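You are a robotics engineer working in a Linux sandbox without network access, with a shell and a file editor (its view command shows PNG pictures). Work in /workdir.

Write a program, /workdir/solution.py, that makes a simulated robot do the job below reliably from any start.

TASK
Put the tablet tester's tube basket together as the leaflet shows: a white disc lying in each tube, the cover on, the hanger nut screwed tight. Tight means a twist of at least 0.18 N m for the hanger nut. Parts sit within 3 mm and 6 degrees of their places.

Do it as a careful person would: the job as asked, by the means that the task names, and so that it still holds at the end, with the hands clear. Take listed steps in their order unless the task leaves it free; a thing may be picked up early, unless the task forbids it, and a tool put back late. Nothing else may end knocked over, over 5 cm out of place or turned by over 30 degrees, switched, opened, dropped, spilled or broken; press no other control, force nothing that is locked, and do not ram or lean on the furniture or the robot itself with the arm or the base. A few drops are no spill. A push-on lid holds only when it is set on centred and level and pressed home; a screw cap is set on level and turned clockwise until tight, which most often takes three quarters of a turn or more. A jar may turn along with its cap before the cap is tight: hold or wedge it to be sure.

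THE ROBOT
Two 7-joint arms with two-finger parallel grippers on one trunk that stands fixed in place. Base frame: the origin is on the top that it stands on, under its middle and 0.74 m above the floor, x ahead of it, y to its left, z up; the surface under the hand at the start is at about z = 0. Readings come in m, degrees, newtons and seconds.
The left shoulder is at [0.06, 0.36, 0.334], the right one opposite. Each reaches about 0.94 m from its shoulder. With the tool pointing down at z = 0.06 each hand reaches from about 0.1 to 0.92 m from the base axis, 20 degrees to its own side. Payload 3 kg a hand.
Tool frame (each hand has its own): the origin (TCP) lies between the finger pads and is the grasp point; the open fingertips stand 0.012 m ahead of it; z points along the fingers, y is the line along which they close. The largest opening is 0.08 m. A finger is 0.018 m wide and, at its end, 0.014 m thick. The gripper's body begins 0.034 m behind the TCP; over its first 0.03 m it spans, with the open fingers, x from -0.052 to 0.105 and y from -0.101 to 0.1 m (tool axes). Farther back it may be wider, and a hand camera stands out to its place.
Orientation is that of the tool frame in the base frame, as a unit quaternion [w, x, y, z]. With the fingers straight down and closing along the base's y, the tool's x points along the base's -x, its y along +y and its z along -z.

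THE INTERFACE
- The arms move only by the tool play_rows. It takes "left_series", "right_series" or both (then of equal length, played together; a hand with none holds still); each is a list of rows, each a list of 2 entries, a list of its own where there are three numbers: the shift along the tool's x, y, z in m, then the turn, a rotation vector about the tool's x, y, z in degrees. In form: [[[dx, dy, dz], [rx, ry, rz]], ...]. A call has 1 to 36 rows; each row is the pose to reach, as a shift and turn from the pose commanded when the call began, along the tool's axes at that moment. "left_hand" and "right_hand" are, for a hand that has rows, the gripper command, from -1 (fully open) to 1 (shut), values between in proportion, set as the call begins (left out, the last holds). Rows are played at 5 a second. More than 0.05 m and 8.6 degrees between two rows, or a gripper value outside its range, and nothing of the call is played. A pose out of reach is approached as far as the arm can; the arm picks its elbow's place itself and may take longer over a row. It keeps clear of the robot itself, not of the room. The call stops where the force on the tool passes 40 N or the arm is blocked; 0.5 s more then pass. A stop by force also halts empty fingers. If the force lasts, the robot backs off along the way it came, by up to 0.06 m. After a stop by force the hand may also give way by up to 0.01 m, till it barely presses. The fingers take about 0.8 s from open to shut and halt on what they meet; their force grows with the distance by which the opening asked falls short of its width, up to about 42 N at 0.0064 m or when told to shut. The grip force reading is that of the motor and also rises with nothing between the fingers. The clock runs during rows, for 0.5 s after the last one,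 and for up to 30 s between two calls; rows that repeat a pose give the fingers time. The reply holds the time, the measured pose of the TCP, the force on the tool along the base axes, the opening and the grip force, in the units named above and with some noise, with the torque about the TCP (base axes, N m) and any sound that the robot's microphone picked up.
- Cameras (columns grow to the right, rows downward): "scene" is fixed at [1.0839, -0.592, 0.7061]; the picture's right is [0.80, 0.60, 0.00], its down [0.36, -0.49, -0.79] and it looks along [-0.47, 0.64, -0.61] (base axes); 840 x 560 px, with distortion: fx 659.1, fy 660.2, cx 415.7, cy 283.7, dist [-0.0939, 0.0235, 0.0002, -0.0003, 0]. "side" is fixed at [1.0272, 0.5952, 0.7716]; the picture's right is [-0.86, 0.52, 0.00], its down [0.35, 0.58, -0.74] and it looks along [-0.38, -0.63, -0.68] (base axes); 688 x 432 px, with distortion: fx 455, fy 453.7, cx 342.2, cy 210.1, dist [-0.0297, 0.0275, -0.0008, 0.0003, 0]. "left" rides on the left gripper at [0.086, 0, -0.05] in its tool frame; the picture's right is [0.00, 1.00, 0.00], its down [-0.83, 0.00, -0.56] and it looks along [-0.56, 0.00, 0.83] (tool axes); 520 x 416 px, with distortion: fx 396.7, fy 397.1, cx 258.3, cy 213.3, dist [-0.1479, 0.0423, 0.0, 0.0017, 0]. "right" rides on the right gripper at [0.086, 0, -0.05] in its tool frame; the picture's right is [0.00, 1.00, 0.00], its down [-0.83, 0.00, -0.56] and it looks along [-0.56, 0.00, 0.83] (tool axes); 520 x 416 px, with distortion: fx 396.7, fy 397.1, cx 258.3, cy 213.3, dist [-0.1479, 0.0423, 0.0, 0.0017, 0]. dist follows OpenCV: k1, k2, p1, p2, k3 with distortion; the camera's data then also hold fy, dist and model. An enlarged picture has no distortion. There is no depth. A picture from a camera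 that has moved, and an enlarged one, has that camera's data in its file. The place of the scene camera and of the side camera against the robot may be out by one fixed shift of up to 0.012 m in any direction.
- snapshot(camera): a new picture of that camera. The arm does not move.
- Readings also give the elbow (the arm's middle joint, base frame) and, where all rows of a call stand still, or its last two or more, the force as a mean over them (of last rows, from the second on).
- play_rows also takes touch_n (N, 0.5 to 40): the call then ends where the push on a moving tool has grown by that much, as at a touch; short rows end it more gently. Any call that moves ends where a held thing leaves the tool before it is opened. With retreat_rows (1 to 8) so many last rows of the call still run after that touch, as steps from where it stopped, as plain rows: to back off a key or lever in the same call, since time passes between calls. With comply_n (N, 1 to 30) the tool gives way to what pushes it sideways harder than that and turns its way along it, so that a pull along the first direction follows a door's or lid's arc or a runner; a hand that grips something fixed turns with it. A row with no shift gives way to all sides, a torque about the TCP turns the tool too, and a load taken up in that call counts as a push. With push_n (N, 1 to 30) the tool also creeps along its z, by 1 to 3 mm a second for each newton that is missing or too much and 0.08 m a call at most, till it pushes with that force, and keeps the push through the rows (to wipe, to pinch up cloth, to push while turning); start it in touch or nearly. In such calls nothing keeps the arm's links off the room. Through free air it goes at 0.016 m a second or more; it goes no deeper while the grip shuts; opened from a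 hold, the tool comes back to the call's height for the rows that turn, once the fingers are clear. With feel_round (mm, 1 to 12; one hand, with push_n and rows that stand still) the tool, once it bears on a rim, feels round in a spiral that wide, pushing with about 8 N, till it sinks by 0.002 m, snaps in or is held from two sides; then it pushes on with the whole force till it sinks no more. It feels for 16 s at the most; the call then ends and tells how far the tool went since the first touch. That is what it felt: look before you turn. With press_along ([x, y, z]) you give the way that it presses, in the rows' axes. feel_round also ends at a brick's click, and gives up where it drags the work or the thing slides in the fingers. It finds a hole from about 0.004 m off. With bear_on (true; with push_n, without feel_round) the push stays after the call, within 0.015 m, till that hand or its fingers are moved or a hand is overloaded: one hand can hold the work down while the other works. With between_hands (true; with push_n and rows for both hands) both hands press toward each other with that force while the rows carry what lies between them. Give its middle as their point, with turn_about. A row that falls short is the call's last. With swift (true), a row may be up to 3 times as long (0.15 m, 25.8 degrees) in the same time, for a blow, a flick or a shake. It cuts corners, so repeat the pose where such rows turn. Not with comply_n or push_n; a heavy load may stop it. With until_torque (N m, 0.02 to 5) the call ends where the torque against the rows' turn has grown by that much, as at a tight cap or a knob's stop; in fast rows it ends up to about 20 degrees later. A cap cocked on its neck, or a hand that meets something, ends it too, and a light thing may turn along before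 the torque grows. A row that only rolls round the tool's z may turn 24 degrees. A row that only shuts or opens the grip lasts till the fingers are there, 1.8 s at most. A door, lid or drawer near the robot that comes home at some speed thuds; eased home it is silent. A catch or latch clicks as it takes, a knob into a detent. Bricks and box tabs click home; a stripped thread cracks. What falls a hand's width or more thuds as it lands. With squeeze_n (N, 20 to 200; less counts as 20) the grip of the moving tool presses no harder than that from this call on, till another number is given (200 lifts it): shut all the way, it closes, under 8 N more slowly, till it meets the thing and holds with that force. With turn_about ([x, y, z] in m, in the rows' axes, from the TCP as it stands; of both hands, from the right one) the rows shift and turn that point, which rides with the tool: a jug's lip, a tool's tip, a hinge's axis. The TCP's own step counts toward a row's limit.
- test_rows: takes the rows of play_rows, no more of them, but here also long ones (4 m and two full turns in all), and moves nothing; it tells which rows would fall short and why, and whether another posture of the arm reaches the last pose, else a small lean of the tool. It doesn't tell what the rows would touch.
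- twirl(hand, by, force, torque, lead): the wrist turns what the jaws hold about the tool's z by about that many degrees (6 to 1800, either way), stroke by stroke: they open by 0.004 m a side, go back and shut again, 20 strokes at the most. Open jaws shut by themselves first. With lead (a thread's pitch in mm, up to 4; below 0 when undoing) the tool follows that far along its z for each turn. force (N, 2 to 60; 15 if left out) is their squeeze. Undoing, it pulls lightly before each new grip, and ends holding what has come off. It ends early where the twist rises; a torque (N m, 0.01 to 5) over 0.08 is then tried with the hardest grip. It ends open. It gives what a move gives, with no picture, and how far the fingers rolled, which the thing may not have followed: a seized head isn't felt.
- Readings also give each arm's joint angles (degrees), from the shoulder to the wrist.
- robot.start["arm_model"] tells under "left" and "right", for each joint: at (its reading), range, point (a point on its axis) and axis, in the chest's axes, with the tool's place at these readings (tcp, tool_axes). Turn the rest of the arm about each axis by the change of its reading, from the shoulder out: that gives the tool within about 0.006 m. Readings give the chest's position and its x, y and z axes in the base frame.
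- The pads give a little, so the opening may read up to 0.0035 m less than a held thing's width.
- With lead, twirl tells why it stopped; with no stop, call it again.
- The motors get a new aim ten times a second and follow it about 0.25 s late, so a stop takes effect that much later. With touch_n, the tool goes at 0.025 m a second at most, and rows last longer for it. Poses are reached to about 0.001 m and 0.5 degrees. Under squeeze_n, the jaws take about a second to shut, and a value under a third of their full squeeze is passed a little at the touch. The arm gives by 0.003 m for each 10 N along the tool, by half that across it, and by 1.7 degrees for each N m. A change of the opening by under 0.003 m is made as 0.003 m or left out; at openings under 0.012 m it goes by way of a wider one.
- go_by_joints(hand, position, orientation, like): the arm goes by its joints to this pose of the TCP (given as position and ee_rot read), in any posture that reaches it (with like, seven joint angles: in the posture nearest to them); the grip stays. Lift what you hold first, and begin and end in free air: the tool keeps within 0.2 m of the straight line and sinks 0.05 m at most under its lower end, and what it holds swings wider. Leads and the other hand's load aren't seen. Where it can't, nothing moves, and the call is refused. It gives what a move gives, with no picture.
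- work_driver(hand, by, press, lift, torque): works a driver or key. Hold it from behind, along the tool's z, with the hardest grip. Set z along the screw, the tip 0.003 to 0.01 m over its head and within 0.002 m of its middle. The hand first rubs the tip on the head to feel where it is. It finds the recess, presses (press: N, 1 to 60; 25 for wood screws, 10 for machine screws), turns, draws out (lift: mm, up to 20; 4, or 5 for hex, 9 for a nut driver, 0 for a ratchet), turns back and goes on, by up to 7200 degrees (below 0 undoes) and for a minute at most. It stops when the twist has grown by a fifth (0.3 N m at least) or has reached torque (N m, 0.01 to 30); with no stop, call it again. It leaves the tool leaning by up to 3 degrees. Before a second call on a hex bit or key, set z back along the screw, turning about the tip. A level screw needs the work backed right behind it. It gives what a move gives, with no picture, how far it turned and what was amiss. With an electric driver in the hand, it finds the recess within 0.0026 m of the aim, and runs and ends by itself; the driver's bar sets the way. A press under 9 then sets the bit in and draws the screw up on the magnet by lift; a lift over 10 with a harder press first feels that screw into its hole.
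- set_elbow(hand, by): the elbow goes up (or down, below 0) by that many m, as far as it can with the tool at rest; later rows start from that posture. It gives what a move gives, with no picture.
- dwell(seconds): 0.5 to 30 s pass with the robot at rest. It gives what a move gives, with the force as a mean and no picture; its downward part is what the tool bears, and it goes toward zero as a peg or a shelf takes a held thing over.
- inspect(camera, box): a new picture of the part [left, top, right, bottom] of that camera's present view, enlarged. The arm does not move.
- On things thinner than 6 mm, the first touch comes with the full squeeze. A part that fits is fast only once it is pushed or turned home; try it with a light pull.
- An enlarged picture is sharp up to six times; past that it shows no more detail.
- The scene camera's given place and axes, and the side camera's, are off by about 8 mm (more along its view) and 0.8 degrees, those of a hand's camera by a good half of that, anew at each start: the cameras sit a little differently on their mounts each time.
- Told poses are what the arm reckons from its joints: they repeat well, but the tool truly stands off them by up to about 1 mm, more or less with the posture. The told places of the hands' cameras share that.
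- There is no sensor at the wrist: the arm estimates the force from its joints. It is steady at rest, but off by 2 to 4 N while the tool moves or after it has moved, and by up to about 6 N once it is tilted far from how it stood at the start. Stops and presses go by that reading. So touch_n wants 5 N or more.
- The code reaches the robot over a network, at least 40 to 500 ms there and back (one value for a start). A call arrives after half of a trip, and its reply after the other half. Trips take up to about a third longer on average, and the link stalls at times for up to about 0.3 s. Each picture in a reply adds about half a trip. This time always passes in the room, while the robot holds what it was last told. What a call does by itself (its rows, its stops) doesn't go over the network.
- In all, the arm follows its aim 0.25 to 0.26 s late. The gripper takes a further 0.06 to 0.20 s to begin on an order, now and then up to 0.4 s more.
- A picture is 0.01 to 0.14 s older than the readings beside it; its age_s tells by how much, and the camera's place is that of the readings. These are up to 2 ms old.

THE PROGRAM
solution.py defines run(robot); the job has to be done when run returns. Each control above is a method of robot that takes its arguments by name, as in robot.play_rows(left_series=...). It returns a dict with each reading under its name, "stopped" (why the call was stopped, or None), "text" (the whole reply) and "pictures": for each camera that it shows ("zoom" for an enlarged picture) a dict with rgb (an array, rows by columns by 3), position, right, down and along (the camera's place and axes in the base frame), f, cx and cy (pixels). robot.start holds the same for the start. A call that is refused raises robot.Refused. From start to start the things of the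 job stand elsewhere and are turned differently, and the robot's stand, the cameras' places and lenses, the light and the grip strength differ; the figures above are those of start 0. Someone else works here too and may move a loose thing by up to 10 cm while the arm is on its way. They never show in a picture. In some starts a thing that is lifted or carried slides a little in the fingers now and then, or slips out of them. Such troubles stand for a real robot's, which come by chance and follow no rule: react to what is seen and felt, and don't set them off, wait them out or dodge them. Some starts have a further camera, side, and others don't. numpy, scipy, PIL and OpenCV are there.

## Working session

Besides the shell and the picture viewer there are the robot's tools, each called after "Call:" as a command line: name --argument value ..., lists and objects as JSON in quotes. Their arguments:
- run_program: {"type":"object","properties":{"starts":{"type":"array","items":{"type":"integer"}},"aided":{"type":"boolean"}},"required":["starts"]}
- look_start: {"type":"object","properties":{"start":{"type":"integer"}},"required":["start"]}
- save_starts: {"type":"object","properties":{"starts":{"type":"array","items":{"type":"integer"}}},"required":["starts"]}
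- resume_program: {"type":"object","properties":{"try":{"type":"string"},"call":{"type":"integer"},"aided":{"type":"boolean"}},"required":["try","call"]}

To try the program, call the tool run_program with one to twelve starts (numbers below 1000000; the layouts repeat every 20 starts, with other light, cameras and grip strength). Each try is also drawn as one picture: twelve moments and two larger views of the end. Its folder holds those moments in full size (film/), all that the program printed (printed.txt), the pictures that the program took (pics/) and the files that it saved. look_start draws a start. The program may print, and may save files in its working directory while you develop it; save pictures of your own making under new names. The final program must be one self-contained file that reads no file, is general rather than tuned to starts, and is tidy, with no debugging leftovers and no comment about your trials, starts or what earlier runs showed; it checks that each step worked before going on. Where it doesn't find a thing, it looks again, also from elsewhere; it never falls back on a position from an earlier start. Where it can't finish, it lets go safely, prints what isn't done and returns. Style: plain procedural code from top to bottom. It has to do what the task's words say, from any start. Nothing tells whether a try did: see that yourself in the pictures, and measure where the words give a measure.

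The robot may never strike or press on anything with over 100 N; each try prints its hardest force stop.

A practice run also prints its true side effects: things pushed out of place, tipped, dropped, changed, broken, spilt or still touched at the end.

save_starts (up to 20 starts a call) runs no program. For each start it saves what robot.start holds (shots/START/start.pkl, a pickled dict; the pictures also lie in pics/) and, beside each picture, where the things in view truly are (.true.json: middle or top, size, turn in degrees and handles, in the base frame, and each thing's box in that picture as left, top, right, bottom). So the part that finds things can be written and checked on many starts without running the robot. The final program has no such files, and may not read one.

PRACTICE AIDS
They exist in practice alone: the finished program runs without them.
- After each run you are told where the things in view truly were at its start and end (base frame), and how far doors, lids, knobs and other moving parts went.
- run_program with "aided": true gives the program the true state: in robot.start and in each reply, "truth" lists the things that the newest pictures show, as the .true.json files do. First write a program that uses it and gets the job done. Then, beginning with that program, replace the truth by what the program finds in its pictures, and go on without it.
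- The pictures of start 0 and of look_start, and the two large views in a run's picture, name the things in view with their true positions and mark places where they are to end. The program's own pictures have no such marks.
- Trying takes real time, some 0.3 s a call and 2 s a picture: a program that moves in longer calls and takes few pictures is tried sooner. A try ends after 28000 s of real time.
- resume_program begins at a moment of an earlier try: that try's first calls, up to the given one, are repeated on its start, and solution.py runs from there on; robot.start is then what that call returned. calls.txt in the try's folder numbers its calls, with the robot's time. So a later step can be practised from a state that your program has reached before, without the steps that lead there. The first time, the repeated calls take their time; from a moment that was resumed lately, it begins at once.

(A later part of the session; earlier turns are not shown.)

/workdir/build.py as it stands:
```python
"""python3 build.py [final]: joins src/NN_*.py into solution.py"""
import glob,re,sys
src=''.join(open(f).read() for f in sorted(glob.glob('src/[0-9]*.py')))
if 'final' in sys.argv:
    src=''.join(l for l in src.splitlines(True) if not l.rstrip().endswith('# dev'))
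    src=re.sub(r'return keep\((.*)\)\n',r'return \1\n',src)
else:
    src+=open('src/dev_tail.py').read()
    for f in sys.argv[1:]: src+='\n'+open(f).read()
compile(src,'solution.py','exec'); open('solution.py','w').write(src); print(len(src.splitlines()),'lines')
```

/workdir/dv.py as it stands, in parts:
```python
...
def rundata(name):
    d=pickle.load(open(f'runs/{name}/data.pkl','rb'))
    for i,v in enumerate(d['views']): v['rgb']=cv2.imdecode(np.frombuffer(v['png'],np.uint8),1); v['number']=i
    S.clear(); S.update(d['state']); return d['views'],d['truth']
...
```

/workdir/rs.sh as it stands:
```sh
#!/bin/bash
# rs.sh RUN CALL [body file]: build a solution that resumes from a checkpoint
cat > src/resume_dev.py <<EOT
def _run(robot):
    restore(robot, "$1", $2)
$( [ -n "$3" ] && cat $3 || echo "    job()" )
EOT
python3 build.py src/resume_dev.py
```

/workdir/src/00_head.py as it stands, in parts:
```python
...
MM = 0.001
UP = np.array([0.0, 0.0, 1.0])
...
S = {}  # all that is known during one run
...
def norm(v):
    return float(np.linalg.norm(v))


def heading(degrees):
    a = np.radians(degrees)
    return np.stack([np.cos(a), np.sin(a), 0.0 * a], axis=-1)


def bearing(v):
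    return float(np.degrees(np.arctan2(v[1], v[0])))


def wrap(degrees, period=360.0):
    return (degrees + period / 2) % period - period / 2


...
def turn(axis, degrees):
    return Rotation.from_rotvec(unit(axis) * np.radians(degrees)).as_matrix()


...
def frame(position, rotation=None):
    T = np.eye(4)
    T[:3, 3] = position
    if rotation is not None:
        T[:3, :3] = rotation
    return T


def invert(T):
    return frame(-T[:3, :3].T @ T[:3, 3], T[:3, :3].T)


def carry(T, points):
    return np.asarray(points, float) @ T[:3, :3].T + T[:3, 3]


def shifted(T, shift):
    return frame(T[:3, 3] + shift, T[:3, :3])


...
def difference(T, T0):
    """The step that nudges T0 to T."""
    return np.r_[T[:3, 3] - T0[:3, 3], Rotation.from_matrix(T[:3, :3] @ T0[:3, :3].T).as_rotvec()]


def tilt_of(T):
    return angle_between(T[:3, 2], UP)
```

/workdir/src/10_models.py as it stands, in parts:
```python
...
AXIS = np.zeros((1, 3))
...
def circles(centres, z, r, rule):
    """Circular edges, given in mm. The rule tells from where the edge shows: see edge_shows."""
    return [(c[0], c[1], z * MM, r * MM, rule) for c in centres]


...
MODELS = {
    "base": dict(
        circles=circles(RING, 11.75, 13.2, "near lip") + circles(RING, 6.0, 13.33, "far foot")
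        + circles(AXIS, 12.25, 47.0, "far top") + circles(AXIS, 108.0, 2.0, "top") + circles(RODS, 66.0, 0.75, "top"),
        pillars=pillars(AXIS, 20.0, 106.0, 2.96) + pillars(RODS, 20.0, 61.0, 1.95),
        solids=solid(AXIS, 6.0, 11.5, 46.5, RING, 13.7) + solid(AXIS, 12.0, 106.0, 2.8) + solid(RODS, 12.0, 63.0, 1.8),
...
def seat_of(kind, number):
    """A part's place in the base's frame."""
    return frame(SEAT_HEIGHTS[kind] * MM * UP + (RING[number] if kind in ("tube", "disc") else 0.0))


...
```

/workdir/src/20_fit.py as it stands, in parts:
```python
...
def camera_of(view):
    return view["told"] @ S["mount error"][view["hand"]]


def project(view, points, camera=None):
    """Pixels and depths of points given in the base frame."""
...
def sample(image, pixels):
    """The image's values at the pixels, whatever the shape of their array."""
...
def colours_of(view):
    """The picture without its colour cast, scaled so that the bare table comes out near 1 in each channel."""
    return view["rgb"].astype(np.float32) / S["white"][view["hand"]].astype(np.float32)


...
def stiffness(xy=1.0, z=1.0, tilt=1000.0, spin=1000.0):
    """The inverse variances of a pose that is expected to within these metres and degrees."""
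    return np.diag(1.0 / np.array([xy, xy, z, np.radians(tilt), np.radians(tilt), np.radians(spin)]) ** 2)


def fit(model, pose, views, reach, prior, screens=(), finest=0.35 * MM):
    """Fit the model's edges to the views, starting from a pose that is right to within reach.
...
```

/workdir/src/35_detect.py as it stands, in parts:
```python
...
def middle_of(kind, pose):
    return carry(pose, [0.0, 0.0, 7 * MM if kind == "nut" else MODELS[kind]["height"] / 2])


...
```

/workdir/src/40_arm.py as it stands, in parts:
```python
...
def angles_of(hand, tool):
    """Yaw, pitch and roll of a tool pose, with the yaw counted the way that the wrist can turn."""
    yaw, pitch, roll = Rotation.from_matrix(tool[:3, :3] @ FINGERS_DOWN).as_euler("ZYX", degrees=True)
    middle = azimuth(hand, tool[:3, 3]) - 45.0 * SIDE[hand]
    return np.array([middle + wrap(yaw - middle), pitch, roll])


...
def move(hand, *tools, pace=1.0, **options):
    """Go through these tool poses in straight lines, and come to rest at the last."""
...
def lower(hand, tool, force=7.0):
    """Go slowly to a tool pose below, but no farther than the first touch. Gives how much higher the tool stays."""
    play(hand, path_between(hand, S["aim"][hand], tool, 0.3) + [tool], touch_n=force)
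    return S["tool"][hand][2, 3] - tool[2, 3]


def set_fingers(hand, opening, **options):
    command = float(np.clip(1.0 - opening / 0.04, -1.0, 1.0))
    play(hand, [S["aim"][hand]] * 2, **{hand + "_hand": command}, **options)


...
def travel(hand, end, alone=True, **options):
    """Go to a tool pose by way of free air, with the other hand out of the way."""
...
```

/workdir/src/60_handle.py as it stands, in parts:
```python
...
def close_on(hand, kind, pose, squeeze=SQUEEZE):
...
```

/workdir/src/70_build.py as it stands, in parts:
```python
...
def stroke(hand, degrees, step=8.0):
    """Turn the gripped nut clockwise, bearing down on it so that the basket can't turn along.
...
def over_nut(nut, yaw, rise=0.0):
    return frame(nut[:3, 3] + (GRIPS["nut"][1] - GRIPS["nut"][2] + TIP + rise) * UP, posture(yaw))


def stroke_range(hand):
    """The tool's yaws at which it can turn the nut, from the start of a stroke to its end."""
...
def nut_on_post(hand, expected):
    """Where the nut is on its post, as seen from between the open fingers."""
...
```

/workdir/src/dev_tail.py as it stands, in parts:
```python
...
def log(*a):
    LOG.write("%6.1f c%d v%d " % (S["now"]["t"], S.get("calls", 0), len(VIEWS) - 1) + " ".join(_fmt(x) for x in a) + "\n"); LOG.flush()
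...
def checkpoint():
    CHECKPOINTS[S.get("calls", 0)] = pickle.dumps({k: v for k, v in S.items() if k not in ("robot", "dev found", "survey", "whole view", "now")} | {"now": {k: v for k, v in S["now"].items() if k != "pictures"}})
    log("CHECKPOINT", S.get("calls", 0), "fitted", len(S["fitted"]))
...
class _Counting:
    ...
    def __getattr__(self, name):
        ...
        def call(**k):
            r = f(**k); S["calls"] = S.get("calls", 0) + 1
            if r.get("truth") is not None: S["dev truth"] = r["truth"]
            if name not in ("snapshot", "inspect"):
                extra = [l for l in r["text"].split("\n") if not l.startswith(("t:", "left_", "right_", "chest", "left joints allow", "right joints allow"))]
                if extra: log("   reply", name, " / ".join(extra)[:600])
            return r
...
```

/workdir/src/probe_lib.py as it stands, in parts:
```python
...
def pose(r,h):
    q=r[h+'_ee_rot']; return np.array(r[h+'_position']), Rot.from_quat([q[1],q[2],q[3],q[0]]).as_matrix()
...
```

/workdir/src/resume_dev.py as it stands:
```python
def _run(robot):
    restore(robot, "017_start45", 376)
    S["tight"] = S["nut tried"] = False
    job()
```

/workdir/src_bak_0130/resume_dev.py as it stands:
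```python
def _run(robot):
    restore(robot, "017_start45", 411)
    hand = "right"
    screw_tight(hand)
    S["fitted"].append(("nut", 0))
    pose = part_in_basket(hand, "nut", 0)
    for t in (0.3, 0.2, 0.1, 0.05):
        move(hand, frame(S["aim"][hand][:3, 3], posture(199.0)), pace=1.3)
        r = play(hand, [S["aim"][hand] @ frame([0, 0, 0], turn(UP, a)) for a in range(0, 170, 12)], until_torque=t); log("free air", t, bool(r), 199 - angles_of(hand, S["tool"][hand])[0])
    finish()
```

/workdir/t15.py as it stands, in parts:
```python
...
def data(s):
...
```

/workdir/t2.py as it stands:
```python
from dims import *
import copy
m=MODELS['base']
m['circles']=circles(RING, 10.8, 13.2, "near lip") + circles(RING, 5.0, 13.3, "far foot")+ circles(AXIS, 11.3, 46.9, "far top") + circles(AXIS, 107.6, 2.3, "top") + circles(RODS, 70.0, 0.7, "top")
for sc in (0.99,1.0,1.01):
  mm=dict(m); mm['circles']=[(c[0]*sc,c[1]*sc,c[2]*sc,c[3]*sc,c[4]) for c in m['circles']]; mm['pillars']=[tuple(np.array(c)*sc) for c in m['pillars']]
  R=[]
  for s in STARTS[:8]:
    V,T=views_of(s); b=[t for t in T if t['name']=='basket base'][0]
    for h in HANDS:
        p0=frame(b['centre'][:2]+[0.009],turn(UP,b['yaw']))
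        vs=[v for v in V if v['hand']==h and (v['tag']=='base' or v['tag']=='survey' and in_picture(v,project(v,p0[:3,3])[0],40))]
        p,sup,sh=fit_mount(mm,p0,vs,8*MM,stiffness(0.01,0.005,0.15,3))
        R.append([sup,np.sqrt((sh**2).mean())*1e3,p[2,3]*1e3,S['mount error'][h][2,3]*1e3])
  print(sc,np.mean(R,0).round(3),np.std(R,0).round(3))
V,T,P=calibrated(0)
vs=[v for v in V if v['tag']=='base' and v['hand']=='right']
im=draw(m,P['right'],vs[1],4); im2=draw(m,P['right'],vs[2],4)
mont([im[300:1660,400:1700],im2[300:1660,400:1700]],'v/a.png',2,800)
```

```bash
cd /workdir && cat > heldset.py <<'E'
"""collect views of held discs (with as-gripped pose) -> v/held.pkl"""
from dv import *
import re
out=[]
for s in (40,41,42,43,44,46,47,48,49,50,51,52):
    run='025_start%d'%s
    V,T=rundata(run); base=None
    for line in open(f'runs/{run}/log.txt'):
        m=re.search(r'v(\d+) gripped .* in hand \[(.*?)\] \[(.*?)\]',line)
        if m: base=None; continue
        m=re.search(r'v(\d+) held (\w+) ',line)
        if m:
            v=V[int(m[1])]; k=m[2]
            f=[f for f in v['fits'] if f['model']==k][0]
            if base is None: base=invert(v['tool'])@f['start']
            w={a:b for a,b in v.items() if a not in('rgb','fits','edges','edge style')}
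            out.append(dict(run=s,kind=k,view=w,base=base,mount=S['mount error'],white=S['white']))
pickle.dump(out,open('v/held.pkl','wb')); print(len(out))
E
python3 heldset.py; cat > t.py <<'E'
from dv import *
H=[h for h in pickle.load(open('v/held.pkl','rb')) if h['kind']=='disc']
def load(h):
    v=dict(h['view']); v['rgb']=cv2.imdecode(np.frombuffer(v['png'],np.uint8),1); S['mount error']=h['mount']; S['white']=h['white']; return v
def holes(view,pose):
    steps=np.arange(-40,41)*0.25*MM
    face=np.stack(np.broadcast_arrays(steps[None,:],steps[:,None],MODELS['disc']['height']),axis=-1)
    patch=sample(colours_of(view)[...,1],project(view,carry(pose,face))[0])
    dark=1.0-cv2.GaussianBlur(patch,(0,0),1.5)/(cv2.GaussianBlur(patch,(0,0),7.0)+0.02)
    hs=np.array([np.r_[AXIS,24.0*heading(spin+90.0*np.arange(4))] for spin in range(0,90,5)])[...,:2]
    shifts=np.stack(np.meshgrid(np.arange(32,49),np.arange(32,49)),axis=-1).reshape(-1,1,1,2)
    sc=sample(dark,hs+shifts); m=sc.min(axis=2)+sc.mean(axis=2); i,j=np.unravel_index(m.argmax(),m.shape)
    return sc[i,j].min(),pose@frame(np.r_[(shifts[i,0,0]-40)*0.25*MM,0],turn(UP,5.0*j))
HO=np.r_[AXIS,6*MM*heading(90.0*np.arange(4))]
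M=dict(circles=circles(HO,9.5,1.0,'top'),pillars=[],solids=[])
D=[];prof=[];far=[]
for h in H:
    v=load(h); ex=v['tool']@h['base']
    tr=min([t for t in v['truth'] if t['name'].endswith('disc')],key=lambda t:norm(t['centre']-ex[:3,3]))
    if tilt_of(ex)>1.5 or min(tr['tilt'],180-tr['tilt'])>0.6 or norm(tr['centre']-middle_of('disc',ex))>3*MM: continue
    sc,p=holes(v,ex)
    p,sup=fit(M,p,[v],0.6*MM,stiffness(5*MM,5*MM,0.05,10.),finest=0.2*MM)
    d=(p[:3,3]-ex[:3,3])@v['tool'][:3,:3]*1e3; D.append(np.r_[d,sc,sup,v['focal'][0]])
    eye=carry(invert(p),camera_of(v)[:3,3]); b=bearing(eye); img=colours_of(v).mean(axis=2)
    def pr(angs,path):
        pts=np.array([[r*MM*heading(b+a)+z*MM*UP for r,z in path] for a in angs])
        g=sample(img,project(v,carry(p,pts))[0]); return np.abs(np.gradient(g,axis=1)).mean(axis=0)
    rs=np.arange(8.5,12.01,.1); zs=np.arange(-1.5,2.01,.1)
    prof.append([pr(np.arange(-20,21,5),[(r,9.5) for r in rs]),pr(np.arange(160,201,5),[(r,9.5) for r in rs]),pr(np.r_[50:66:5,-65:-49:5],[(r,9.5) for r in rs]),pr(np.r_[120:136:5,-135:-119:5],[(r,9.5) for r in rs]),pr(np.arange(-20,21,5),[(10.35,z) for z in zs]),pr(np.r_[45:61:5,-60:-44:5],[(10.35,z) for z in zs])])
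D=np.array(D); print(len(D),'mean',D.mean(0).round(2),'sd',D.std(0).round(2))
P=np.mean(prof,0)
for n,x,y in zip(('near top','far top','side near','side far','foot','foot side'),[rs]*4+[zs]*2,P):
    pk=[i for i in range(1,len(y)-1) if y[i]>y[i-1] and y[i]>=y[i+1] and y[i]>.25*y.max()]
    print(n,[(round(x[i]+.1*.5*(y[i-1]-y[i+1])/(y[i-1]-2*y[i]+y[i+1]),2),round(y[i],4)) for i in pk])
E
python3 t.py
```

```text
545
89 mean [-8.5000e-01 -8.0000e-02  3.2000e-01  3.3000e-01  6.4000e-01  5.0044e+02] sd [6.5000e-01 2.5000e-01 2.8000e-01 9.0000e-02 7.0000e-02 1.4839e+02]
near top [(np.float64(9.82), np.float32(0.0284)), (np.float64(11.28), np.float32(0.0128))]
far top [(np.float64(9.84), np.float32(0.05))]
side near [(np.float64(9.95), np.float32(0.0612)), (np.float64(10.9), np.float32(0.0289)), (np.float64(11.56), np.float32(0.0156))]
side far [(np.float64(9.89), np.float32(0.0416)), (np.float64(11.21), np.float32(0.0171)), (np.float64(11.44), np.float32(0.0179))]
foot [(np.float64(0.34), np.float32(0.039))]
foot side [(np.float64(0.17), np.float32(0.0204))]
```

```bash
cd /workdir && python3 - <<'E'
s=open('t.py').read()
s=s[:s.index('HO=np.r_')]
s+='''
good=[]
for h in H[::2]:
    v=load(h); ex=v['tool']@h['base']
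    tr=min([t for t in v['truth'] if t['name'].endswith('disc')],key=lambda t:norm(t['centre']-ex[:3,3]))
    if tilt_of(ex)>1.5 or min(tr['tilt'],180-tr['tilt'])>0.6 or norm(tr['centre']-middle_of('disc',ex))>3*MM: continue
    good.append((h,v,ex,holes(v,ex)[1],tr))
for R,r,rt,zf in ((6,1,9.8,.4),(6,.9,9.8,.4),(6,.8,9.8,.4),(5.95,.9,9.8,.4),(6,.9,9.85,.3),(6,.9,9.9,.3),(6,.9,9.75,.4)):
    HO=np.r_[AXIS,R*MM*heading(90.0*np.arange(4))]
    M=dict(circles=circles(HO,9.5,r,'top')+circles(AXIS,9.5,rt,'top')+circles(AXIS,zf,10.35,'near foot'),pillars=[],solids=[])
    D=[]
    for h,v,ex,p,tr in good:
        S['mount error']=h['mount']; S['white']=h['white']
        p,sup=fit(M,p,[v],0.6*MM,stiffness(5*MM,5*MM,5,10.),finest=0.2*MM)
        A=v['tool'][:3,:3]; d=difference(p,ex); 
        D.append(np.r_[d[:3]@A*1e3,(p[:3,2]@A)[:2]*57.3,sup,(middle_of('disc',p)-tr['centre'])@A*1e3])
    D=np.array(D); print((R,r,rt,zf),D.mean(0).round(2),D.std(0).round(2))
'''
open('t2.py','w').write(s)
E
python3 t2.py
```

```text
(6, 1, 9.8, 0.4) [-0.67 -0.09  0.23  0.01  0.03  0.77 -0.48  0.01  0.85] [0.42 0.16 0.37 0.2  0.23 0.04 0.39 0.41 0.64]
(6, 0.9, 9.8, 0.4) [-0.69 -0.09  0.24  0.03  0.02  0.91 -0.5   0.    0.86] [0.42 0.16 0.37 0.19 0.24 0.04 0.39 0.41 0.64]
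(6, 0.8, 9.8, 0.4) [-0.67 -0.09  0.22  0.08  0.05  0.93 -0.48  0.01  0.84] [0.42 0.16 0.38 0.17 0.23 0.03 0.39 0.41 0.64]
(5.95, 0.9, 9.8, 0.4) [-0.69 -0.09  0.24  0.06  0.02  0.9  -0.5   0.01  0.86] [0.42 0.16 0.38 0.19 0.23 0.04 0.39 0.41 0.64]
(6, 0.9, 9.85, 0.3) [-1.09 -0.09  0.5   0.02  0.01  0.91 -0.9   0.01  1.11] [0.42 0.16 0.37 0.19 0.23 0.04 0.41 0.41 0.64]
(6, 0.9, 9.9, 0.3) [-1.08 -0.09  0.51 -0.18  0.01  0.91 -0.91  0.01  1.13] [0.42 0.16 0.37 0.2  0.23 0.04 0.41 0.41 0.64]
(6, 0.9, 9.75, 0.4) [-0.7  -0.09  0.23  0.24  0.02  0.91 -0.49  0.    0.84] [0.42 0.16 0.37 0.19 0.24 0.04 0.39 0.41 0.64]
```

```bash
cd /workdir && cat > tr.sh <<'E'
#!/bin/bash
# tr.sh RUN K [lines] [width]: the log lines before the K-th TROUBLE
n=$(grep -n TROUBLE runs/$1/log.txt | sed -n "$2p" | cut -d: -f1)
head -$n runs/$1/log.txt | grep -vE " found | pegs|   reply|CHECKP" | tail -${3:-8} | cut -c8-${4:-190}
E
chmod +x tr.sh; echo 40; grep -n "reply" runs/025_start40/log.txt | grep -v "as much as was asked\|torque grew" | cut -c1-300; ./tr.sh 025_start40 1 10; echo 42; ./tr.sh 025_start42 1 3; ./tr.sh 025_start42 2 8; ./tr.sh 025_start42 3 3; echo 44;  ./tr.sh 025_start44 1 5;  ./tr.sh 025_start44 2 7; ./tr.sh 025_start44 3 3; ./tr.sh 025_start44 4 5; ./tr.sh 025_start44 5 6
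```

```text
40
352:1038.2 c564 v172    reply play_rows stops so far: 1, the hardest at 40 N / stopped in row 22 (right hand): the force on the tool passed its limit at 40 N (the readings are from after the stop); the commanded pose is now the measured one
355:1046.3 c565 v172    reply play_rows stops so far: 1, the hardest at 40 N
356:1047.5 c566 v172    reply play_rows stops so far: 1, the hardest at 40 N
357:1048.7 c567 v172    reply play_rows stops so far: 1, the hardest at 40 N
360:1053.5 c569 v173    reply play_rows stops so far: 1, the hardest at 40 N
361:1055.0 c570 v173    reply play_rows stops so far: 1, the hardest at 40 N
363:1056.5 c571 v173    reply play_rows stops so far: 1, the hardest at 40 N
365:1062.9 c572 v173    reply play_rows stops so far: 1, the hardest at 40 N
366:1064.2 c573 v173    reply play_rows stops so far: 1, the hardest at 40 N
367:1065.8 c574 v173    reply play_rows stops so far: 1, the hardest at 40 N
368:1067.0 c575 v173    reply play_rows stops so far: 1, the hardest at 40 N
371:1073.5 c577 v174    reply play_rows stops so far: 1, the hardest at 40 N
372:1075.0 c578 v174    reply play_rows stops so far: 1, the hardest at 40 N
374:1076.5 c579 v174    reply play_rows stops so far: 1, the hardest at 40 N
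376:1082.9 c580 v174    reply play_rows stops so far: 1, the hardest at 40 N
377:1084.2 c581 v174    reply play_rows stops so far: 1, the hardest at 40 N
378:1085.8 c582 v174    reply play_rows stops so far: 1, the hardest at 40 N
379:1087.0 c583 v174    reply play_rows stops so far: 1, the hardest at 40 N
382:1093.5 c585 v175    reply play_rows stops so far: 1, the hardest at 40 N
383:1095.0 c586 v175    reply play_rows stops so far: 1, the hardest at 40 N
385:1096.4 c587 v175    reply play_rows stops so far: 2, the hardest at 40 N / stopped in row 24 (right hand): the force on the tool passed its limit at 40 N (the readings are from after the stop); the commanded pose is now the measured one
388:1103.3 c588 v175    reply play_rows stops so far: 2, the hardest at 40 N
389:1104.8 c589 v175    reply play_rows stops so far: 2, the hardest at 40 N
390:1105.9 c590 v175    reply play_rows stops so far: 2, the hardest at 40 N
393:1111.0 c592 v176    reply play_rows stops so far: 2, the hardest at 40 N
394:1112.5 c593 v176    reply play_rows stops so far: 2, the hardest at 40 N
399:1121.5 c595 v176    reply play_rows stops so far: 2, the hardest at 40 N
400:1123.0 c596 v176    reply play_rows stops so far: 2, the hardest at 40 N
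401:1124.1 c597 v176    reply play_rows stops so far: 2, the hardest at 40 N
404:1130.3 c599 v177    reply play_rows stops so far: 2, the hardest at 40 N
405:1131.9 c600 v177    reply play_rows stops so far: 2, the hardest at 40 N
407:1133.3 c601 v177    reply play_rows stops so far: 2, the hardest at 40 N
409:1138.8 c602 v177    reply play_rows stops so far: 2, the hardest at 40 N
410:1140.0 c603 v177    reply play_rows stops so far: 2, the hardest at 40 N
411:1141.9 c604 v177    reply play_rows stops so far: 2, the hardest at 40 N
412:1143.2 c605 v177    reply play_rows stops so far: 2, the hardest at 40 N
415:1145.0 c607 v178    reply play_rows stops so far: 2, the hardest at 40 N
416:1146.5 c608 v178    reply play_rows stops so far: 2, the hardest at 40 N
421:1149.6 c610 v178    reply play_rows stops so far: 2, the hardest at 40 N
422:1151.0 c611 v178    reply play_rows stops so far: 2, the hardest at 40 N
423:1152.1 c612 v178    reply play_rows stops so far: 2, the hardest at 40 N
426:1153.3 c614 v179    reply play_rows stops so far: 2, the hardest at 40 N
427:1154.8 c615 v179    reply play_rows stops so far: 2, the hardest at 40 N
432:1159.1 c617 v179    reply play_rows stops so far: 2, the hardest at 40 N
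433:1160.3 c618 v179    reply dwell stops so far: 2, the hardest at 40 N
434:1161.5 c619 v179    reply play_rows stops so far: 2, the hardest at 40 N
435:1162.5 c620 v179    reply dwell stops so far: 2, the hardest at 40 N
436:1163.6 c621 v179    reply play_rows stops so far: 2, the hardest at 40 N
437:1165.3 c622 v179    reply dwell stops so far: 2, the hardest at 40 N
438:1166.4 c623 v179    reply play_rows stops so far: 2, the hardest at 40 N
439:1167.4 c624 v179    reply dwell stops so far: 2, the hardest at 40 N
440:1168.6 c625 v179    reply play_rows stops so far: 2, the hardest at 40 N
441:1169.6 c626 v179    reply play_rows stops so far: 2, the hardest at 40 N
c461 v139 basket 0.60 change [0.20 0.34 -0.08 0.01 -0.01 0.44]
c461 v139 nut on post 0.80 [568.85 -20.31 112.12] rise 4.82  [92.00]
c463 v139 gripped 25.50 21.60 in hand [-0.30 0.02 14.58] [-0.00 -0.00 -1.00]
c464 v139 stroke False 215.94 [569.05 -20.29 126.45] [569.90 -19.80 121.10] [-4.70 -4.20 20.20] -0.17 25.10
c469 v140 basket 0.64 change [0.90 0.75 -0.09 0.01 -0.01 0.05]
c469 v140 nut on post 0.83 [569.76 -19.54 111.37] rise 4.16  [92.00]
c471 v140 gripped 25.50 20.80 in hand [0.30 0.03 13.63] [-0.00 -0.00 -1.00]
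c472 v140 stroke False 215.93 [569.84 -19.47 125.18] [571.80 -18.60 121.00] [-4.80 -3.70 19.90] -0.06 25.10
c477 v141 basket 0.31 change [0.76 0.15 -0.03 0.00 0.00 0.15]
c477 v141 TROUBLE the basket is not where it was
42
c80 v31 held nut 0.98 change [-0.11 0.02 0.08 -0.00 0.06 -0.01]
c88 v33 measure left plate 0.47 [735.39 178.83 8.60] tilt 6.05 moved [0.10 1.04 -0.79] true-est [-0.36 -0.24 -1.55] true tilt 9
c88 v33 TROUBLE the plate is not where it was seen
c453 v145 check cover 0 0.82 [-0.23 -0.12 -0.33 0.08 0.14 -0.00] true-est [0.45 -0.07 0.12] true tilt 0
c458 v147 measure right nut 0.89 [577.64 -265.30 21.85] tilt 90.34 moved [-0.09 0.15 -0.64] 
c458 v147 stand aside right nut 98 way [7.69 -32.34 0.00] in hand [5.54 0.00 13.78] down [582.96 -267.40 28.00] [60.00 -32.34 0.00]
c460 v148 take right nut 0.99 shift [0.09 -0.62 -0.01] angles [19.71 38.00 0.00] open 39.80
c462 v148 gripped 24.80 23.30 in hand [5.52 -0.02 13.25] [-0.79 0.00 -0.61]
c464 v148 stopped right stopped in row 19 (right hand): the held thing left the tool; the commanded pose is now the measured one [0.40 0.20 -1.00]
c464 v148 MISS [2.04 0.60 116.10 -10.89 7.28 -7.46] [-13.90 10.30 23.60 138.80 27.80 19.80 -68.80]
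c464 v148 TROUBLE the right arm was stopped on its way
c494 v160 find basket [[0.70 [600.51 89.69 9.43]]]
c498 v162 basket again 0.40 [600.56 90.01 9.13]
c498 v162 TROUBLE the basket's base is not to be found
44
c55 v24 take right spacer 0.93 shift [0.32 -0.23 0.07] angles [90.00 -0.00 -0.00] open 30.00
c57 v24 gripped 15.30 24.40 in hand [0.16 -0.00 36.60] [0.00 0.00 -1.00]
c60 v25 held spacer 0.82 change [0.43 0.21 -0.07 -0.13 -0.02 -0.00]
c60 v25 basket 0.06 change [0.15 0.30 0.00 0.00 -0.00 0.35]
c60 v25 TROUBLE the basket is not where it was
c504 v161 stopped left stopped in row 3 (left hand): the force on the tool changed by as much as was asked; the commanded pose now lies on the row's line [0.20 -1.00 -1.30]
c504 v161 enter nut 0 rise 0.00 short 5.35 [0.20 -1.00 -1.30]
c505 v162 held nut 0.94 change [0.09 -0.03 -0.31 0.01 -0.36 0.00]
c505 v162 nut foot 6.03
c507 v162 stroke False 127.38 [625.30 3.20 127.10] [626.10 4.40 123.00] [-7.00 4.10 21.10] 0.07 24.90
c512 v163 basket 0.30 change [2.09 0.17 -0.05 -0.00 0.00 0.07]
c512 v163 TROUBLE the basket is not where it was
c541 v175 find basket [[0.68 [627.60 3.94 8.71]]]
c546 v177 basket again 0.39 [628.06 4.13 10.03]
c546 v177 TROUBLE the basket's base is not to be found
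c689 v215 stopped left stopped in row 29 (left hand): the torque grew by the amount asked; the commanded pose is now the measured one [-0.10 -1.40 0.70]
c689 v215 stroke True 205.52 [637.64 -0.67 122.87] [641.50 -0.30 121.20] [-0.10 -1.40 0.70] 0.29 24.90
c693 v216 basket 0.37 change [0.71 0.36 0.17 -0.01 0.01 -0.01]
c693 v216 nut on post 0.15 [638.68 -0.66 110.98] rise 2.05  [80.00]
c693 v216 TROUBLE the nut is not on its post
c767 v246 basket 0.59 change [-0.40 -1.13 -0.11 0.00 -0.00 3.07]
c767 v246 nut on post 0.90 [641.66 -1.44 106.12] rise -0.05  [83.00]
c769 v246 gripped 25.00 31.00 in hand [-0.24 0.03 14.08] [-0.00 -0.00 -1.00]
c770 v246 stroke False 35.18 [641.82 -1.31 120.17] [644.10 -1.70 119.90] [-0.90 -6.50 19.30] 0.21 25.00
c773 v246 MISS [-2.20 1.10 -6.22 -0.30 0.20 -0.67] [31.70 38.30 0.00 95.00 -0.10 46.90 -116.80]
c773 v246 TROUBLE the right arm fell short on its way
```

```bash
cd /workdir && sed -i 's/if not l.startswith(("t:", /if not l.startswith(("t:", "stops so far", /' src/dev_tail.py; for s in 40 41 42 43 44 46 47 48 49 50 51 52; do echo -n "$s: "; grep -E "gripped" runs/025_start$s/log.txt | awk '{for(i=1;i<=NF;i++) if($i=="gripped") printf "%d ", $(i+2)}' | awk '{n=NF; printf "%s %s %s ... ", $1,$2,$3; for(i=n-11;i<=n;i++) printf "%s ", $i; print ""}'; done; for s in 40 47; do echo == $s; grep -E "stroke|nut on|TROUBLE" runs/025_start$s/log.txt | cut -c8-150 | sed 's/\.\([0-9]\)0/.\1/g' | awk '/stroke/{print; next} /nut on/{match($0,/post [0-9.]+/); a=substr($0,RSTART,RLENGTH); match($0,/rise [-0-9.]+/); printf "%s %s %s %s | ", $2, a, substr($0,RSTART,RLENGTH), $NF; next} {print}'; done
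```

```text
40: 21 21 20 ... 21 20 21 21 21 21 21 20 21 21 21 21 
41: 24 23 22 ... 22 22 21 22 22 22 0 22 21 23 21 22 
42: 21 24 22 ... 23 40 40 39 40 39 39 39 40 40 40 39 
43: 25 21 25 ... 26 44 43 44 44 43 44 44 44 44 44 44 
44: 24 23 23 ... 30 30 31 31 30 31 30 31 30 31 31 31 
46: 21 24 22 ... 22 24 24 22 21 24 24 21 23 31 22 32 
47: 21 23 22 ... 41 40 41 40 40 40 40 41 40 41 40 41 
48: 23 22 22 ... 22 22 23 21 23 22 22 21 22 22 21 22 
49: 22 22 23 ... 22 29 28 28 28 28 29 29 28 29 29 29 
50: 27 27 26 ... 26 27 27 26 26 26 27 27 26 27 26 21 
51: 20 22 21 ... 22 37 37 37 37 36 37 37 36 37 36 37 
52: 23 23 23 ... 24 31 31 32 31 31 31 31 31 32 31 32 
== 40
c430 v134 stroke True 30.07 [566.83 -21.0 126.5] [567.4 -21.1 123.0] [-1.5 -5.0 3.2] -0.19 25.6
v136 post 0.75 rise 6.05 [92.0] | c441 v136 stroke False 215.76 [567.41 -21.82 127.24] [568.8 -21.3 122.2] [-3.7 -4.1 19.0] -0.1 24.9
v137 post 0.92 rise 5.4 [91.0] | c449 v137 stroke True 161.38 [568.0 -21.1 126.84] [569.7 -20.6 124.3] [-1.5 -2.3 2.2] -0.1 24.9
v138 post 0.77 rise 4.91 [92.0] | c456 v138 stroke False 35.98 [568.86 -20.52 125.95] [570.4 -21.4 121.8] [-3.2 -4.5 21.9] -0.01 25.3
v139 post 0.8 rise 4.82 [92.0] | c464 v139 stroke False 215.94 [569.05 -20.29 126.45] [569.9 -19.8 121.1] [-4.7 -4.2 20.2] -0.17 25.1
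v140 post 0.83 rise 4.16 [92.0] | c472 v140 stroke False 215.93 [569.84 -19.47 125.18] [571.8 -18.6 121.0] [-4.8 -3.7 19.9] -0.06 25.1
c477 v141 TROUBLE the basket is not where it was
v170 post 0.94 rise 3.85 [95.0] | c548 v170 stroke False 215.54 [572.34 -19.34 124.68] [573.1 -17.9 120.5] [-4.6 -1.6 16.7] -0.18 24.9
v171 post 0.86 rise 2.98 [94.0] | c556 v171 stroke False 215.87 [573.62 -18.42 124.26] [574.8 -17.8 121.5] [-3.3 -4.2 18.5] -0.19 25.1
v172 post 0.87 rise 2.47 [94.0] | c564 v172 stroke True 148.45 [574.74 -17.72 123.75] [575.6 -17.2 122.2] [0.2 -0.8 -1.0] -0.17 24.9
v173 post 0.9 rise 2.0 [94.0] | c571 v173 stroke False 215.84 [575.52 -17.2 123.33] [575.4 -16.3 121.5] [-5.4 -4.3 19.0] -0.09 24.8
v174 post 0.87 rise 1.53 [93.0] | c579 v174 stroke False 215.94 [575.52 -16.71 122.6] [577.2 -16.6 119.5] [-4.0 -6.8 20.8] -0.03 25.1
v175 post 0.83 rise 0.74 [93.0] | c587 v175 stroke True 159.1 [576.61 -15.87 122.26] [577.3 -15.4 120.3] [-1.6 -2.8 0.2] -0.23 24.9
v176 post 0.9 rise 0.37 [93.0] | c594 v176 stroke True 206.93 [576.8 -15.57 121.88] [578.7 -16.0 121.0] [-2.1 -4.2 0.5] 0.0 24.9
v177 post 0.88 rise -0.25 [95.0] | c601 v177 stroke False 35.65 [577.08 -15.32 121.19] [579.4 -15.4 117.3] [-3.4 -7.5 20.0] 0.01 25.1
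v178 post 0.94 rise -0.25 [91.0] | c609 v178 stroke True 9.28 [575.38 -13.54 121.2] [577.3 -13.6 121.1] [-0.9 -2.5 -1.1] -0.06 25.1
v179 post 0.95 rise -0.04 [93.0] | c616 v179 stroke True 12.82 [574.94 -13.58 121.2] [576.5 -13.1 117.2] [-2.0 0.0 2.1] -0.06 25.2
== 47
c370 v116 TROUBLE the disc is no longer where it was
c455 v145 TROUBLE the disc catches on its way in
c578 v186 stroke False 132.18 [565.66 30.4 126.6] [566.0 31.1 126.1] [-5.9 -1.4 16.6] 0.04 24.8
v188 post 0.66 rise 5.31 [91.0] | c591 v188 stroke False 215.89 [565.49 30.88 125.9] [567.4 30.6 124.6] [-4.5 4.5 18.9] 0.06 25.1
v189 post 0.64 rise 4.94 [91.0] | c599 v189 stroke True 11.68 [566.27 30.7 125.71] [567.0 30.2 126.2] [-1.7 1.1 0.6] 0.09 24.7
v190 post 0.63 rise 4.82 [93.0] | c606 v190 stroke False 35.82 [566.75 30.39 125.28] [567.5 29.7 124.8] [-4.4 2.2 18.5] 0.08 25.3
v191 post 0.54 rise 4.87 [93.0] | c614 v191 stroke False 215.74 [567.06 29.72 125.7] [567.0 29.3 125.0] [-3.7 3.3 20.2] 0.03 25.2
v192 post 0.57 rise 4.32 [93.0] | c622 v192 stroke False 215.77 [568.03 29.14 125.16] [567.7 28.8 124.4] [-5.0 3.2 19.9] 0.02 25.0
v193 post 0.48 rise 3.83 [93.0] | c627 v193 TROUBLE the nut is not on its post
v222 post 0.48 rise 3.79 [93.0] | c695 v222 TROUBLE the nut is not on its post
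v251 post 0.48 rise 3.1 [93.0] | c763 v251 TROUBLE the nut is not on its post
v280 post 0.51 rise 3.48 [93.0] | c834 v280 stroke False 215.69 [568.67 28.49 123.94] [568.9 28.2 122.5] [-4.0 3.7 20.8] 0.12 24.8
v281 post 0.65 rise 2.87 [93.0] | c842 v281 stroke False 215.67 [569.09 27.79 123.3] [571.7 27.4 121.1] [-5.2 5.3 20.5] 0.12 24.8
v282 post 0.66 rise 2.44 [94.0] | c850 v282 stroke False 215.61 [570.47 27.18 122.94] [571.0 27.0 121.0] [-5.0 4.5 21.9] 0.14 24.8
v283 post 0.63 rise 2.03 [94.0] | c858 v283 stroke False 215.75 [571.26 26.52 122.56] [571.4 26.1 121.8] [-5.5 4.0 21.3] -0.11 24.8
v284 post 0.69 rise 1.44 [94.0] | c866 v284 stroke False 216.16 [572.31 26.22 121.75] [573.2 25.8 120.4] [-5.8 2.8 16.9] 0.1 25.3
v285 post 0.69 rise 0.78 [94.0] | c874 v285 stroke False 216.09 [572.68 25.67 121.34] [573.6 25.2 121.0] [-6.0 2.8 21.3] 0.0 25.2
v286 post 0.69 rise 0.19 [94.0] | c882 v286 stroke True 79.89 [573.43 25.23 120.51] [575.2 27.5 120.5] [-0.9 0.2 0.7] -0.03 25.1
v287 post 0.73 rise 0.05 [92.0] | c889 v287 stroke True 16.63 [575.95 26.75 120.08] [577.7 27.0 117.7] [-0.8 -1.5 0.3] 0.01 24.8
```

```bash
cd /workdir && ls runs | tail -22 | tr '\n' ' '; for r in 018 019 020; do echo == $r; grep -v "reply\|basket 0" runs/${r}_start45/log.txt | cut -c8-150 | tail -32 | head -30; done 2>/dev/null | tail -62; python3 - <<'E'
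import pickle
d=pickle.load(open('/workdir/runs/024_start45/data.pkl','rb'))
print([t for t in d['views'][-1]['truth'] if 'nut' in t['name']])
E
```

```text
015_start45 016_start45 017_start45 018_start45 019_start45 020_start45 021_start45 022_start45 023_start45 024_start45 025_start40 025_start41 025_start42 025_start43 025_start44 025_start46 025_start47 025_start48 025_start49 025_start50 025_start51 025_start52 == 018
c412 v0 STATE start [[hanger nut [0.58 -0.01 0.14] 116.00 0] [basket base [0.58 -0.01 0.06] 8.00 0] [basket cover [0.58 -0.01 0.10] 74.00 0]] t
c414 v1 STATE 0 [[basket base [0.58 -0.01 0.06] 2.00 0] [basket cover [0.58 -0.01 0.10] 69.00 0]] tool z 125.40 yaw -83.33 [-0.40 0.00 0.10] [0
c416 v2 STATE 1 [[basket base [0.58 -0.01 0.06] -4.00 0] [basket cover [0.58 -0.01 0.10] 62.00 0]] tool z 124.30 yaw -83.57 [0.50 -0.30 0.60] [
c418 v3 STATE 2 [[hanger nut [0.58 -0.01 0.13] -69.00 0] [basket base [0.58 -0.01 0.06] -11.00 0] [basket cover [0.58 -0.01 0.10] 56.00 0]] too
c420 v4 STATE 3 [[basket base [0.58 -0.02 0.06] -23.00 0] [basket cover [0.58 -0.02 0.10] 43.00 0]] tool z 121.20 yaw -84.18 [0.20 0.00 -0.90] 
c422 v5 STATE 4 [[basket base [0.58 -0.01 0.06] -165.00 0] [basket cover [0.58 -0.01 0.10] -99.00 0]] tool z 120.50 yaw -84.26 [-0.20 1.00 0.20
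c424 v6 STATE 5 [[hanger nut [0.58 -0.02 0.13] 111.00 0] [basket base [0.58 -0.02 0.06] 21.00 0] [basket cover [0.58 -0.02 0.10] 88.00 0]] tool
c424 v6 cpu 0.25
== 019
c413 v0 STATE start [[base [580 -16 63] -23.00]] z 121.40 yaw -84.17 [0.20 0.10 -1.00] [-0.01 0.00 -0.14] 38.90
c417 v1 STATE shut [[nut [580 -16 129] 111.00] [base [580 -16 63] -23.00]] z 121.30 yaw 150.18 [-1.40 -0.60 -1.20] [-0.01 -0.21 -0.20] 24.80
c419 v2 STATE 0 [[nut [581 -16 129] 90.00] [base [581 -16 63] -23.00]] z 121.20 yaw 129.86 [-4.20 -5.60 19.60] [-0.05 0.10 -0.13] 24.80
c421 v3 STATE 1 [[nut [581 -15 129] 71.00] [base [581 -15 63] -23.00]] z 121.00 yaw 110.19 [-6.50 -4.00 20.20] [0.01 0.08 0.01] 24.80
c423 v4 STATE 2 [[nut [582 -15 129] 51.00] [base [581 -15 63] -24.00]] z 121.30 yaw 90.31 [-4.90 -4.80 20.70] [-0.11 -0.04 0.06] 24.80
c425 v5 STATE 3 [[nut [581 -14 129] 33.00] [base [581 -14 63] -25.00]] z 120.50 yaw 70.68 [-4.40 -3.50 19.40] [0.05 0.26 0.36] 25.20
c427 v6 STATE 4 [[base [582 -13 63] -28.00]] z 120.60 yaw 50.35 [-3.30 -0.20 18.70] [-0.02 0.18 -0.03] 25.20
c429 v7 STATE 5 [[nut [584 -13 129] 18.00] [base [584 -13 63] -31.00]] z 120.50 yaw 30.59 [-1.10 -1.30 20.00] [-0.02 -0.04 0.49] 24.80
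c431 v8 STATE 6 [[base [584 -14 63] -42.00]] z 120.50 yaw 10.92 [0.20 -0.40 21.10] [-0.24 0.13 0.31] 24.80
c433 v9 STATE 7 [[base [584 -15 63] -48.00]] z 120.40 yaw -9.79 [3.10 0.80 20.30] [-0.21 -0.14 0.07] 25.20
c435 v10 STATE 8 [[base [583 -13 63] -53.00]] z 120.30 yaw -29.31 [-1.40 -1.00 21.30] [0.09 -0.04 0.24] 24.80
c437 v11 STATE 9 [[base [584 -12 63] -62.00]] z 120.00 yaw -49.50 [0.70 4.50 22.50] [-0.15 -0.14 0.27] 25.20
c439 v12 STATE 10 [[base [586 -14 63] -67.00]] z 120.00 yaw -69.56 [2.80 8.40 21.10] [0.19 -0.31 0.03] 24.80
c441 v13 STATE 11 [[base [585 -19 63] -79.00]] z 120.20 yaw -89.25 [5.50 2.60 20.10] [-0.35 -0.05 0.23] 24.80
c443 v14 STATE dwell [[base [585 -19 63] -79.00]] z 120.20 yaw -89.70 [5.20 2.50 20.20] [-0.34 -0.03 -0.04] 24.80
c445 v15 STATE dwell [[base [585 -19 63] -80.00]] z 120.20 yaw -89.84 [4.70 2.20 20.30] [-0.31 -0.08 -0.12] 24.80
c447 v16 STATE dwell [[base [585 -19 63] -80.00]] z 120.20 yaw -89.91 [4.60 2.10 20.40] [-0.31 -0.06 -0.14] 24.80
c447 v16 cpu 0.38
== 020
c442 v9 STATE 4 [[base [581 -11 63] 8.00]] [580.80 -11.00 121.90] yaw -41.15 [-5.30 1.10 20.60] -0.20 24.80
c445 v10 STATE open [[nut [581 -11 135] -149.00] [base [581 -11 63] 8.00]] [581.00 -11.00 122.40] yaw 198.83 [-2.30 0.40 22.30] -0.16 35.90
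c449 v11 STATE 5 [[base [581 -11 63] 8.00]] [581.40 -11.20 121.80] yaw -40.89 [-3.60 0.80 22.10] -0.24 24.80
c452 v12 STATE open [[nut [581 -11 135] -149.00] [base [581 -11 63] 8.00]] [581.70 -11.20 122.40] yaw 198.60 [-0.50 0.00 22.20] -0.08 35.90
c456 v13 STATE 6 [[base [582 -12 63] 7.00]] [581.70 -11.60 122.00] yaw -40.59 [-0.50 1.80 17.60] 0.10 24.80
c459 v14 STATE open [[nut [581 -12 135] -149.00] [base [582 -12 63] 7.00]] [581.60 -11.60 122.50] yaw 198.55 [-0.70 1.30 21.70] -0.16 35.90
c463 v15 STATE 7 [[base [582 -12 63] 7.00]] [581.90 -11.80 121.90] yaw -41.03 [-2.40 0.20 19.00] -0.11 24.80
c466 v16 STATE open [[nut [582 -12 135] -149.00] [base [582 -12 63] 7.00]] [582.30 -12.00 122.40] yaw 198.58 [-2.30 0.70 21.30] -0.16 35.90
c470 v17 STATE 8 [[base [582 -12 63] 7.00]] [582.60 -12.40 121.90] yaw -40.99 [-2.70 0.60 20.40] -0.16 24.80
c473 v18 STATE open [[nut [582 -12 135] -149.00] [base [582 -12 63] 8.00]] [582.60 -12.30 122.40] yaw 198.74 [-0.60 -0.10 21.90] -0.02 35.90
c477 v19 STATE 9 [[base [582 -12 63] 7.00]] [582.40 -12.60 121.80] yaw -40.96 [-3.40 0.40 21.30] -0.26 24.80
c480 v20 STATE open [[nut [582 -12 135] -149.00] [base [582 -13 63] 8.00]] [582.40 -12.50 122.60] yaw 198.98 [-2.10 -1.30 21.50] -0.13 35.90
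c484 v21 STATE 10 [[base [583 -13 63] 8.00]] [582.70 -12.80 121.90] yaw -40.87 [-1.20 1.60 17.80] -0.14 24.80
c487 v22 STATE open [[nut [583 -12 135] -149.00] [base [583 -13 63] 8.00]] [583.00 -13.10 122.50] yaw 198.64 [-1.20 0.70 21.80] -0.25 35.90
c491 v23 STATE 11 [[base [583 -13 63] 8.00]] [583.40 -13.20 121.90] yaw -40.79 [-1.00 0.50 21.20] -0.16 24.80
c494 v24 STATE open [[nut [583 -13 135] -149.00] [base [583 -13 63] 8.00]] [583.20 -13.20 122.50] yaw 198.92 [-2.70 0.70 22.60] -0.16 35.90
c498 v25 STATE 12 [[base [583 -13 63] 8.00]] [583.50 -13.50 121.80] yaw -40.91 [-1.30 -0.10 21.50] -0.08 24.80
c501 v26 STATE open [[nut [583 -13 135] -149.00] [base [583 -13 63] 8.00]] [583.30 -13.50 122.50] yaw 198.79 [-0.70 0.60 21.60] -0.04 35.90
c505 v27 STATE 13 [[base [583 -13 63] 8.00]] [583.40 -13.70 121.90] yaw -40.82 [0.50 1.60 20.00] -0.16 24.80
c508 v28 STATE open [[nut [583 -13 135] -149.00] [base [583 -14 63] 8.00]] [583.20 -13.70 122.30] yaw 198.94 [-1.60 0.60 22.30] -0.06 35.90
c511 v28 Traceback (most recent call last):
"solution.py", line 1930, in run
: _run(_Counting(robot))
  ~~~~^^^^^^^^^^^^^^^^^^
"solution.py", line 1959, in _run
e(hand, shifted(S["aim"][hand], 0.06 * UP))
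~^^^^^^^^^^^^^^^^^^^^^^^^^^^^^^^^^^^^^^^^^^
"solution.py", line 962, in move
se Trouble(f"the {hand} arm {'was stopped' if stopped else 'fell short'} on its way")
th>.Trouble: the right arm fell short on its way
[{'name': 'hanger nut', 'centre': [0.587, -0.006, 0.129], 'size': [0.026, 0.026, 0.044], 'yaw': 79.0, 'tilt': 0, 'foot_top_z': [0.107, 0.151]}]
```

```bash
cd /workdir && grep -n CHECKPOINT runs/024_start45/log.txt; cat > src/b1.txt <<'E'
    hand = "right"; yaws = stroke_range(hand)
    def rel():
        T = {t["name"][-3:]: t["yaw"] for t in S.get("dev truth") or []}
        return (wrap(T["nut"] - T["ase"]) if "nut" in T and "ase" in T else None, T.get("ase"))
    nut, opening = shifted(S["basket"] @ seat_of("nut", 0), 5 * MM * UP), 0.04
    travel(hand, over_nut(nut, yaws[0], 0.05), right_hand=0.0)
    def one(deg, step, tq, sq):
        nonlocal nut
        move(hand, over_nut(nut, angles_of(hand, S["aim"][hand])[0], 6 * MM), pace=0.5)
        move(hand, over_nut(nut, yaws[0] + 8, 6 * MM), pace=1.3)
        nut = nut_on_post(hand, nut)
        log("REL", rel())
        move(hand, over_nut(nut, yaws[0], 0.0), pace=0.4)
        short = lower(hand, over_nut(nut, yaws[0], -6 * MM), 6.0)
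        log("PALM", short * 1e3, S["now"]["right_ft_force"])
        close_on(hand, "nut", nut, sq)
        globals()["TWIST"] = tq
        ended = stroke(hand, deg, step)
        log("DID", deg, tq, sq, ended)
        S["held"][hand] = None
        set_fingers(hand, opening)
        nut[:2, 3] = S["tool"][hand][:2, 3]
    for k in range(8):
        one(216, 8.0, 0.3, 21.0)
    one(216 * 9 + 100 - 8 * 216 - 110, 8.0, 0.3, 21.0)
    checkpoint()
    one(90, 3.0, 0.3, 21.0)
    for tq in (0.15, 0.2, 0.25, 0.3):
        one(34, 1.0, tq, 21.0)
    one(60, 3.0, 1.0, 21.0)
    for tq in (0.3, 0.4, 0.5):
        one(34, 1.0, tq, 40.0)
    one(30, 3.0, 1.0, 40.0)
    one(4, 3.0, 1.0, 40.0)
E
./rs.sh 024_start45 415 src/b1.txt
```

```text
1: 616.0 c376 v-1 CHECKPOINT 376 fitted 15
26: 686.0 c415 v10 CHECKPOINT 415 fitted 16
2063 lines
```

Call:
resume_program --try "024_start45" --call 415 --aided true

```text
start 45: the program ran to its end; ended at 1043 s after 175 calls; force stops 0; side effects: wb hanger is still touched; picture: runs/026_start45/film.png
truly, at the start (base frame, m): basket base middle [0.579, -0.011, 0.063], turned 7.0 degrees; basket spacer middle [0.656, 0.009, 0.027], turned -165.0 degrees; basket guide plate middle [0.684, 0.175, 0.019], turned 138.0 degrees; basket tube middle [0.703, -0.26, 0.048], turned 16.0 degrees; basket disc middle [0.598, 0.356, 0.014], turned -89.0 degrees; basket tube middle [0.664, -0.116, 0.048], turned 90.0 degrees; basket disc middle [0.646, 0.08, 0.014], turned -53.0 degrees; basket tube middle [0.461, -0.031, 0.048], turned -18.0 degrees; basket disc middle [0.72, 0.3, 0.014], turned 145.0 degrees; basket tube middle [0.462, -0.32, 0.048], turned 98.0 degrees; basket disc middle [0.63, 0.27, 0.014],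 turned -86.0 degrees; basket tube middle [0.564, -0.106, 0.048], turned -62.0 degrees; basket disc middle [0.503, 0.082, 0.014], turned 101.0 degrees; basket tube middle [0.704, 0.043, 0.048], turned -136.0 degrees; basket disc middle [0.488, 0.38, 0.014], turned -146.0 degrees; basket cover middle [0.464, 0.267, 0.016], turned 67.0 degrees
truly, at the end (base frame, m): basket base middle [0.59, 0.003, 0.063], turned -13.0 degrees; basket guide plate middle [0.59, 0.003, 0.068], turned 107.0 degrees; basket tube middle [0.599, -0.027, 0.054], turned 47.0 degrees; basket disc middle [0.581, 0.032, 0.02], turned -115.0 degrees; basket tube middle [0.62, -0.005, 0.054], turned 47.0 degrees; basket disc middle [0.611, 0.025, 0.02], turned -67.0 degrees; basket tube middle [0.612, 0.025, 0.054], turned 14.0 degrees; basket disc middle [0.569, -0.02, 0.02], turned 132.0 degrees; basket disc middle [0.621, -0.005, 0.02], turned -129.0 degrees; basket tube middle [0.582, 0.032, 0.054], turned -121.0 degrees; basket tube middle [0.569, -0.02, 0.054], turned -164.0 degrees; basket disc middle [0.599, -0.027, 0.02], turned -162.0 degrees; basket cover middle [0.59, 0.003, 0.1], turned 53.0 degrees; hanger nut middle [0.59, 0.003, 0.129], turned 51.0 degrees; basket kit board middle [0.586, 0.026, 0.01], turned 90.0 degrees; basket leaflet middle [0.26, 0.072, 0.133], turned 85.0 degrees
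```

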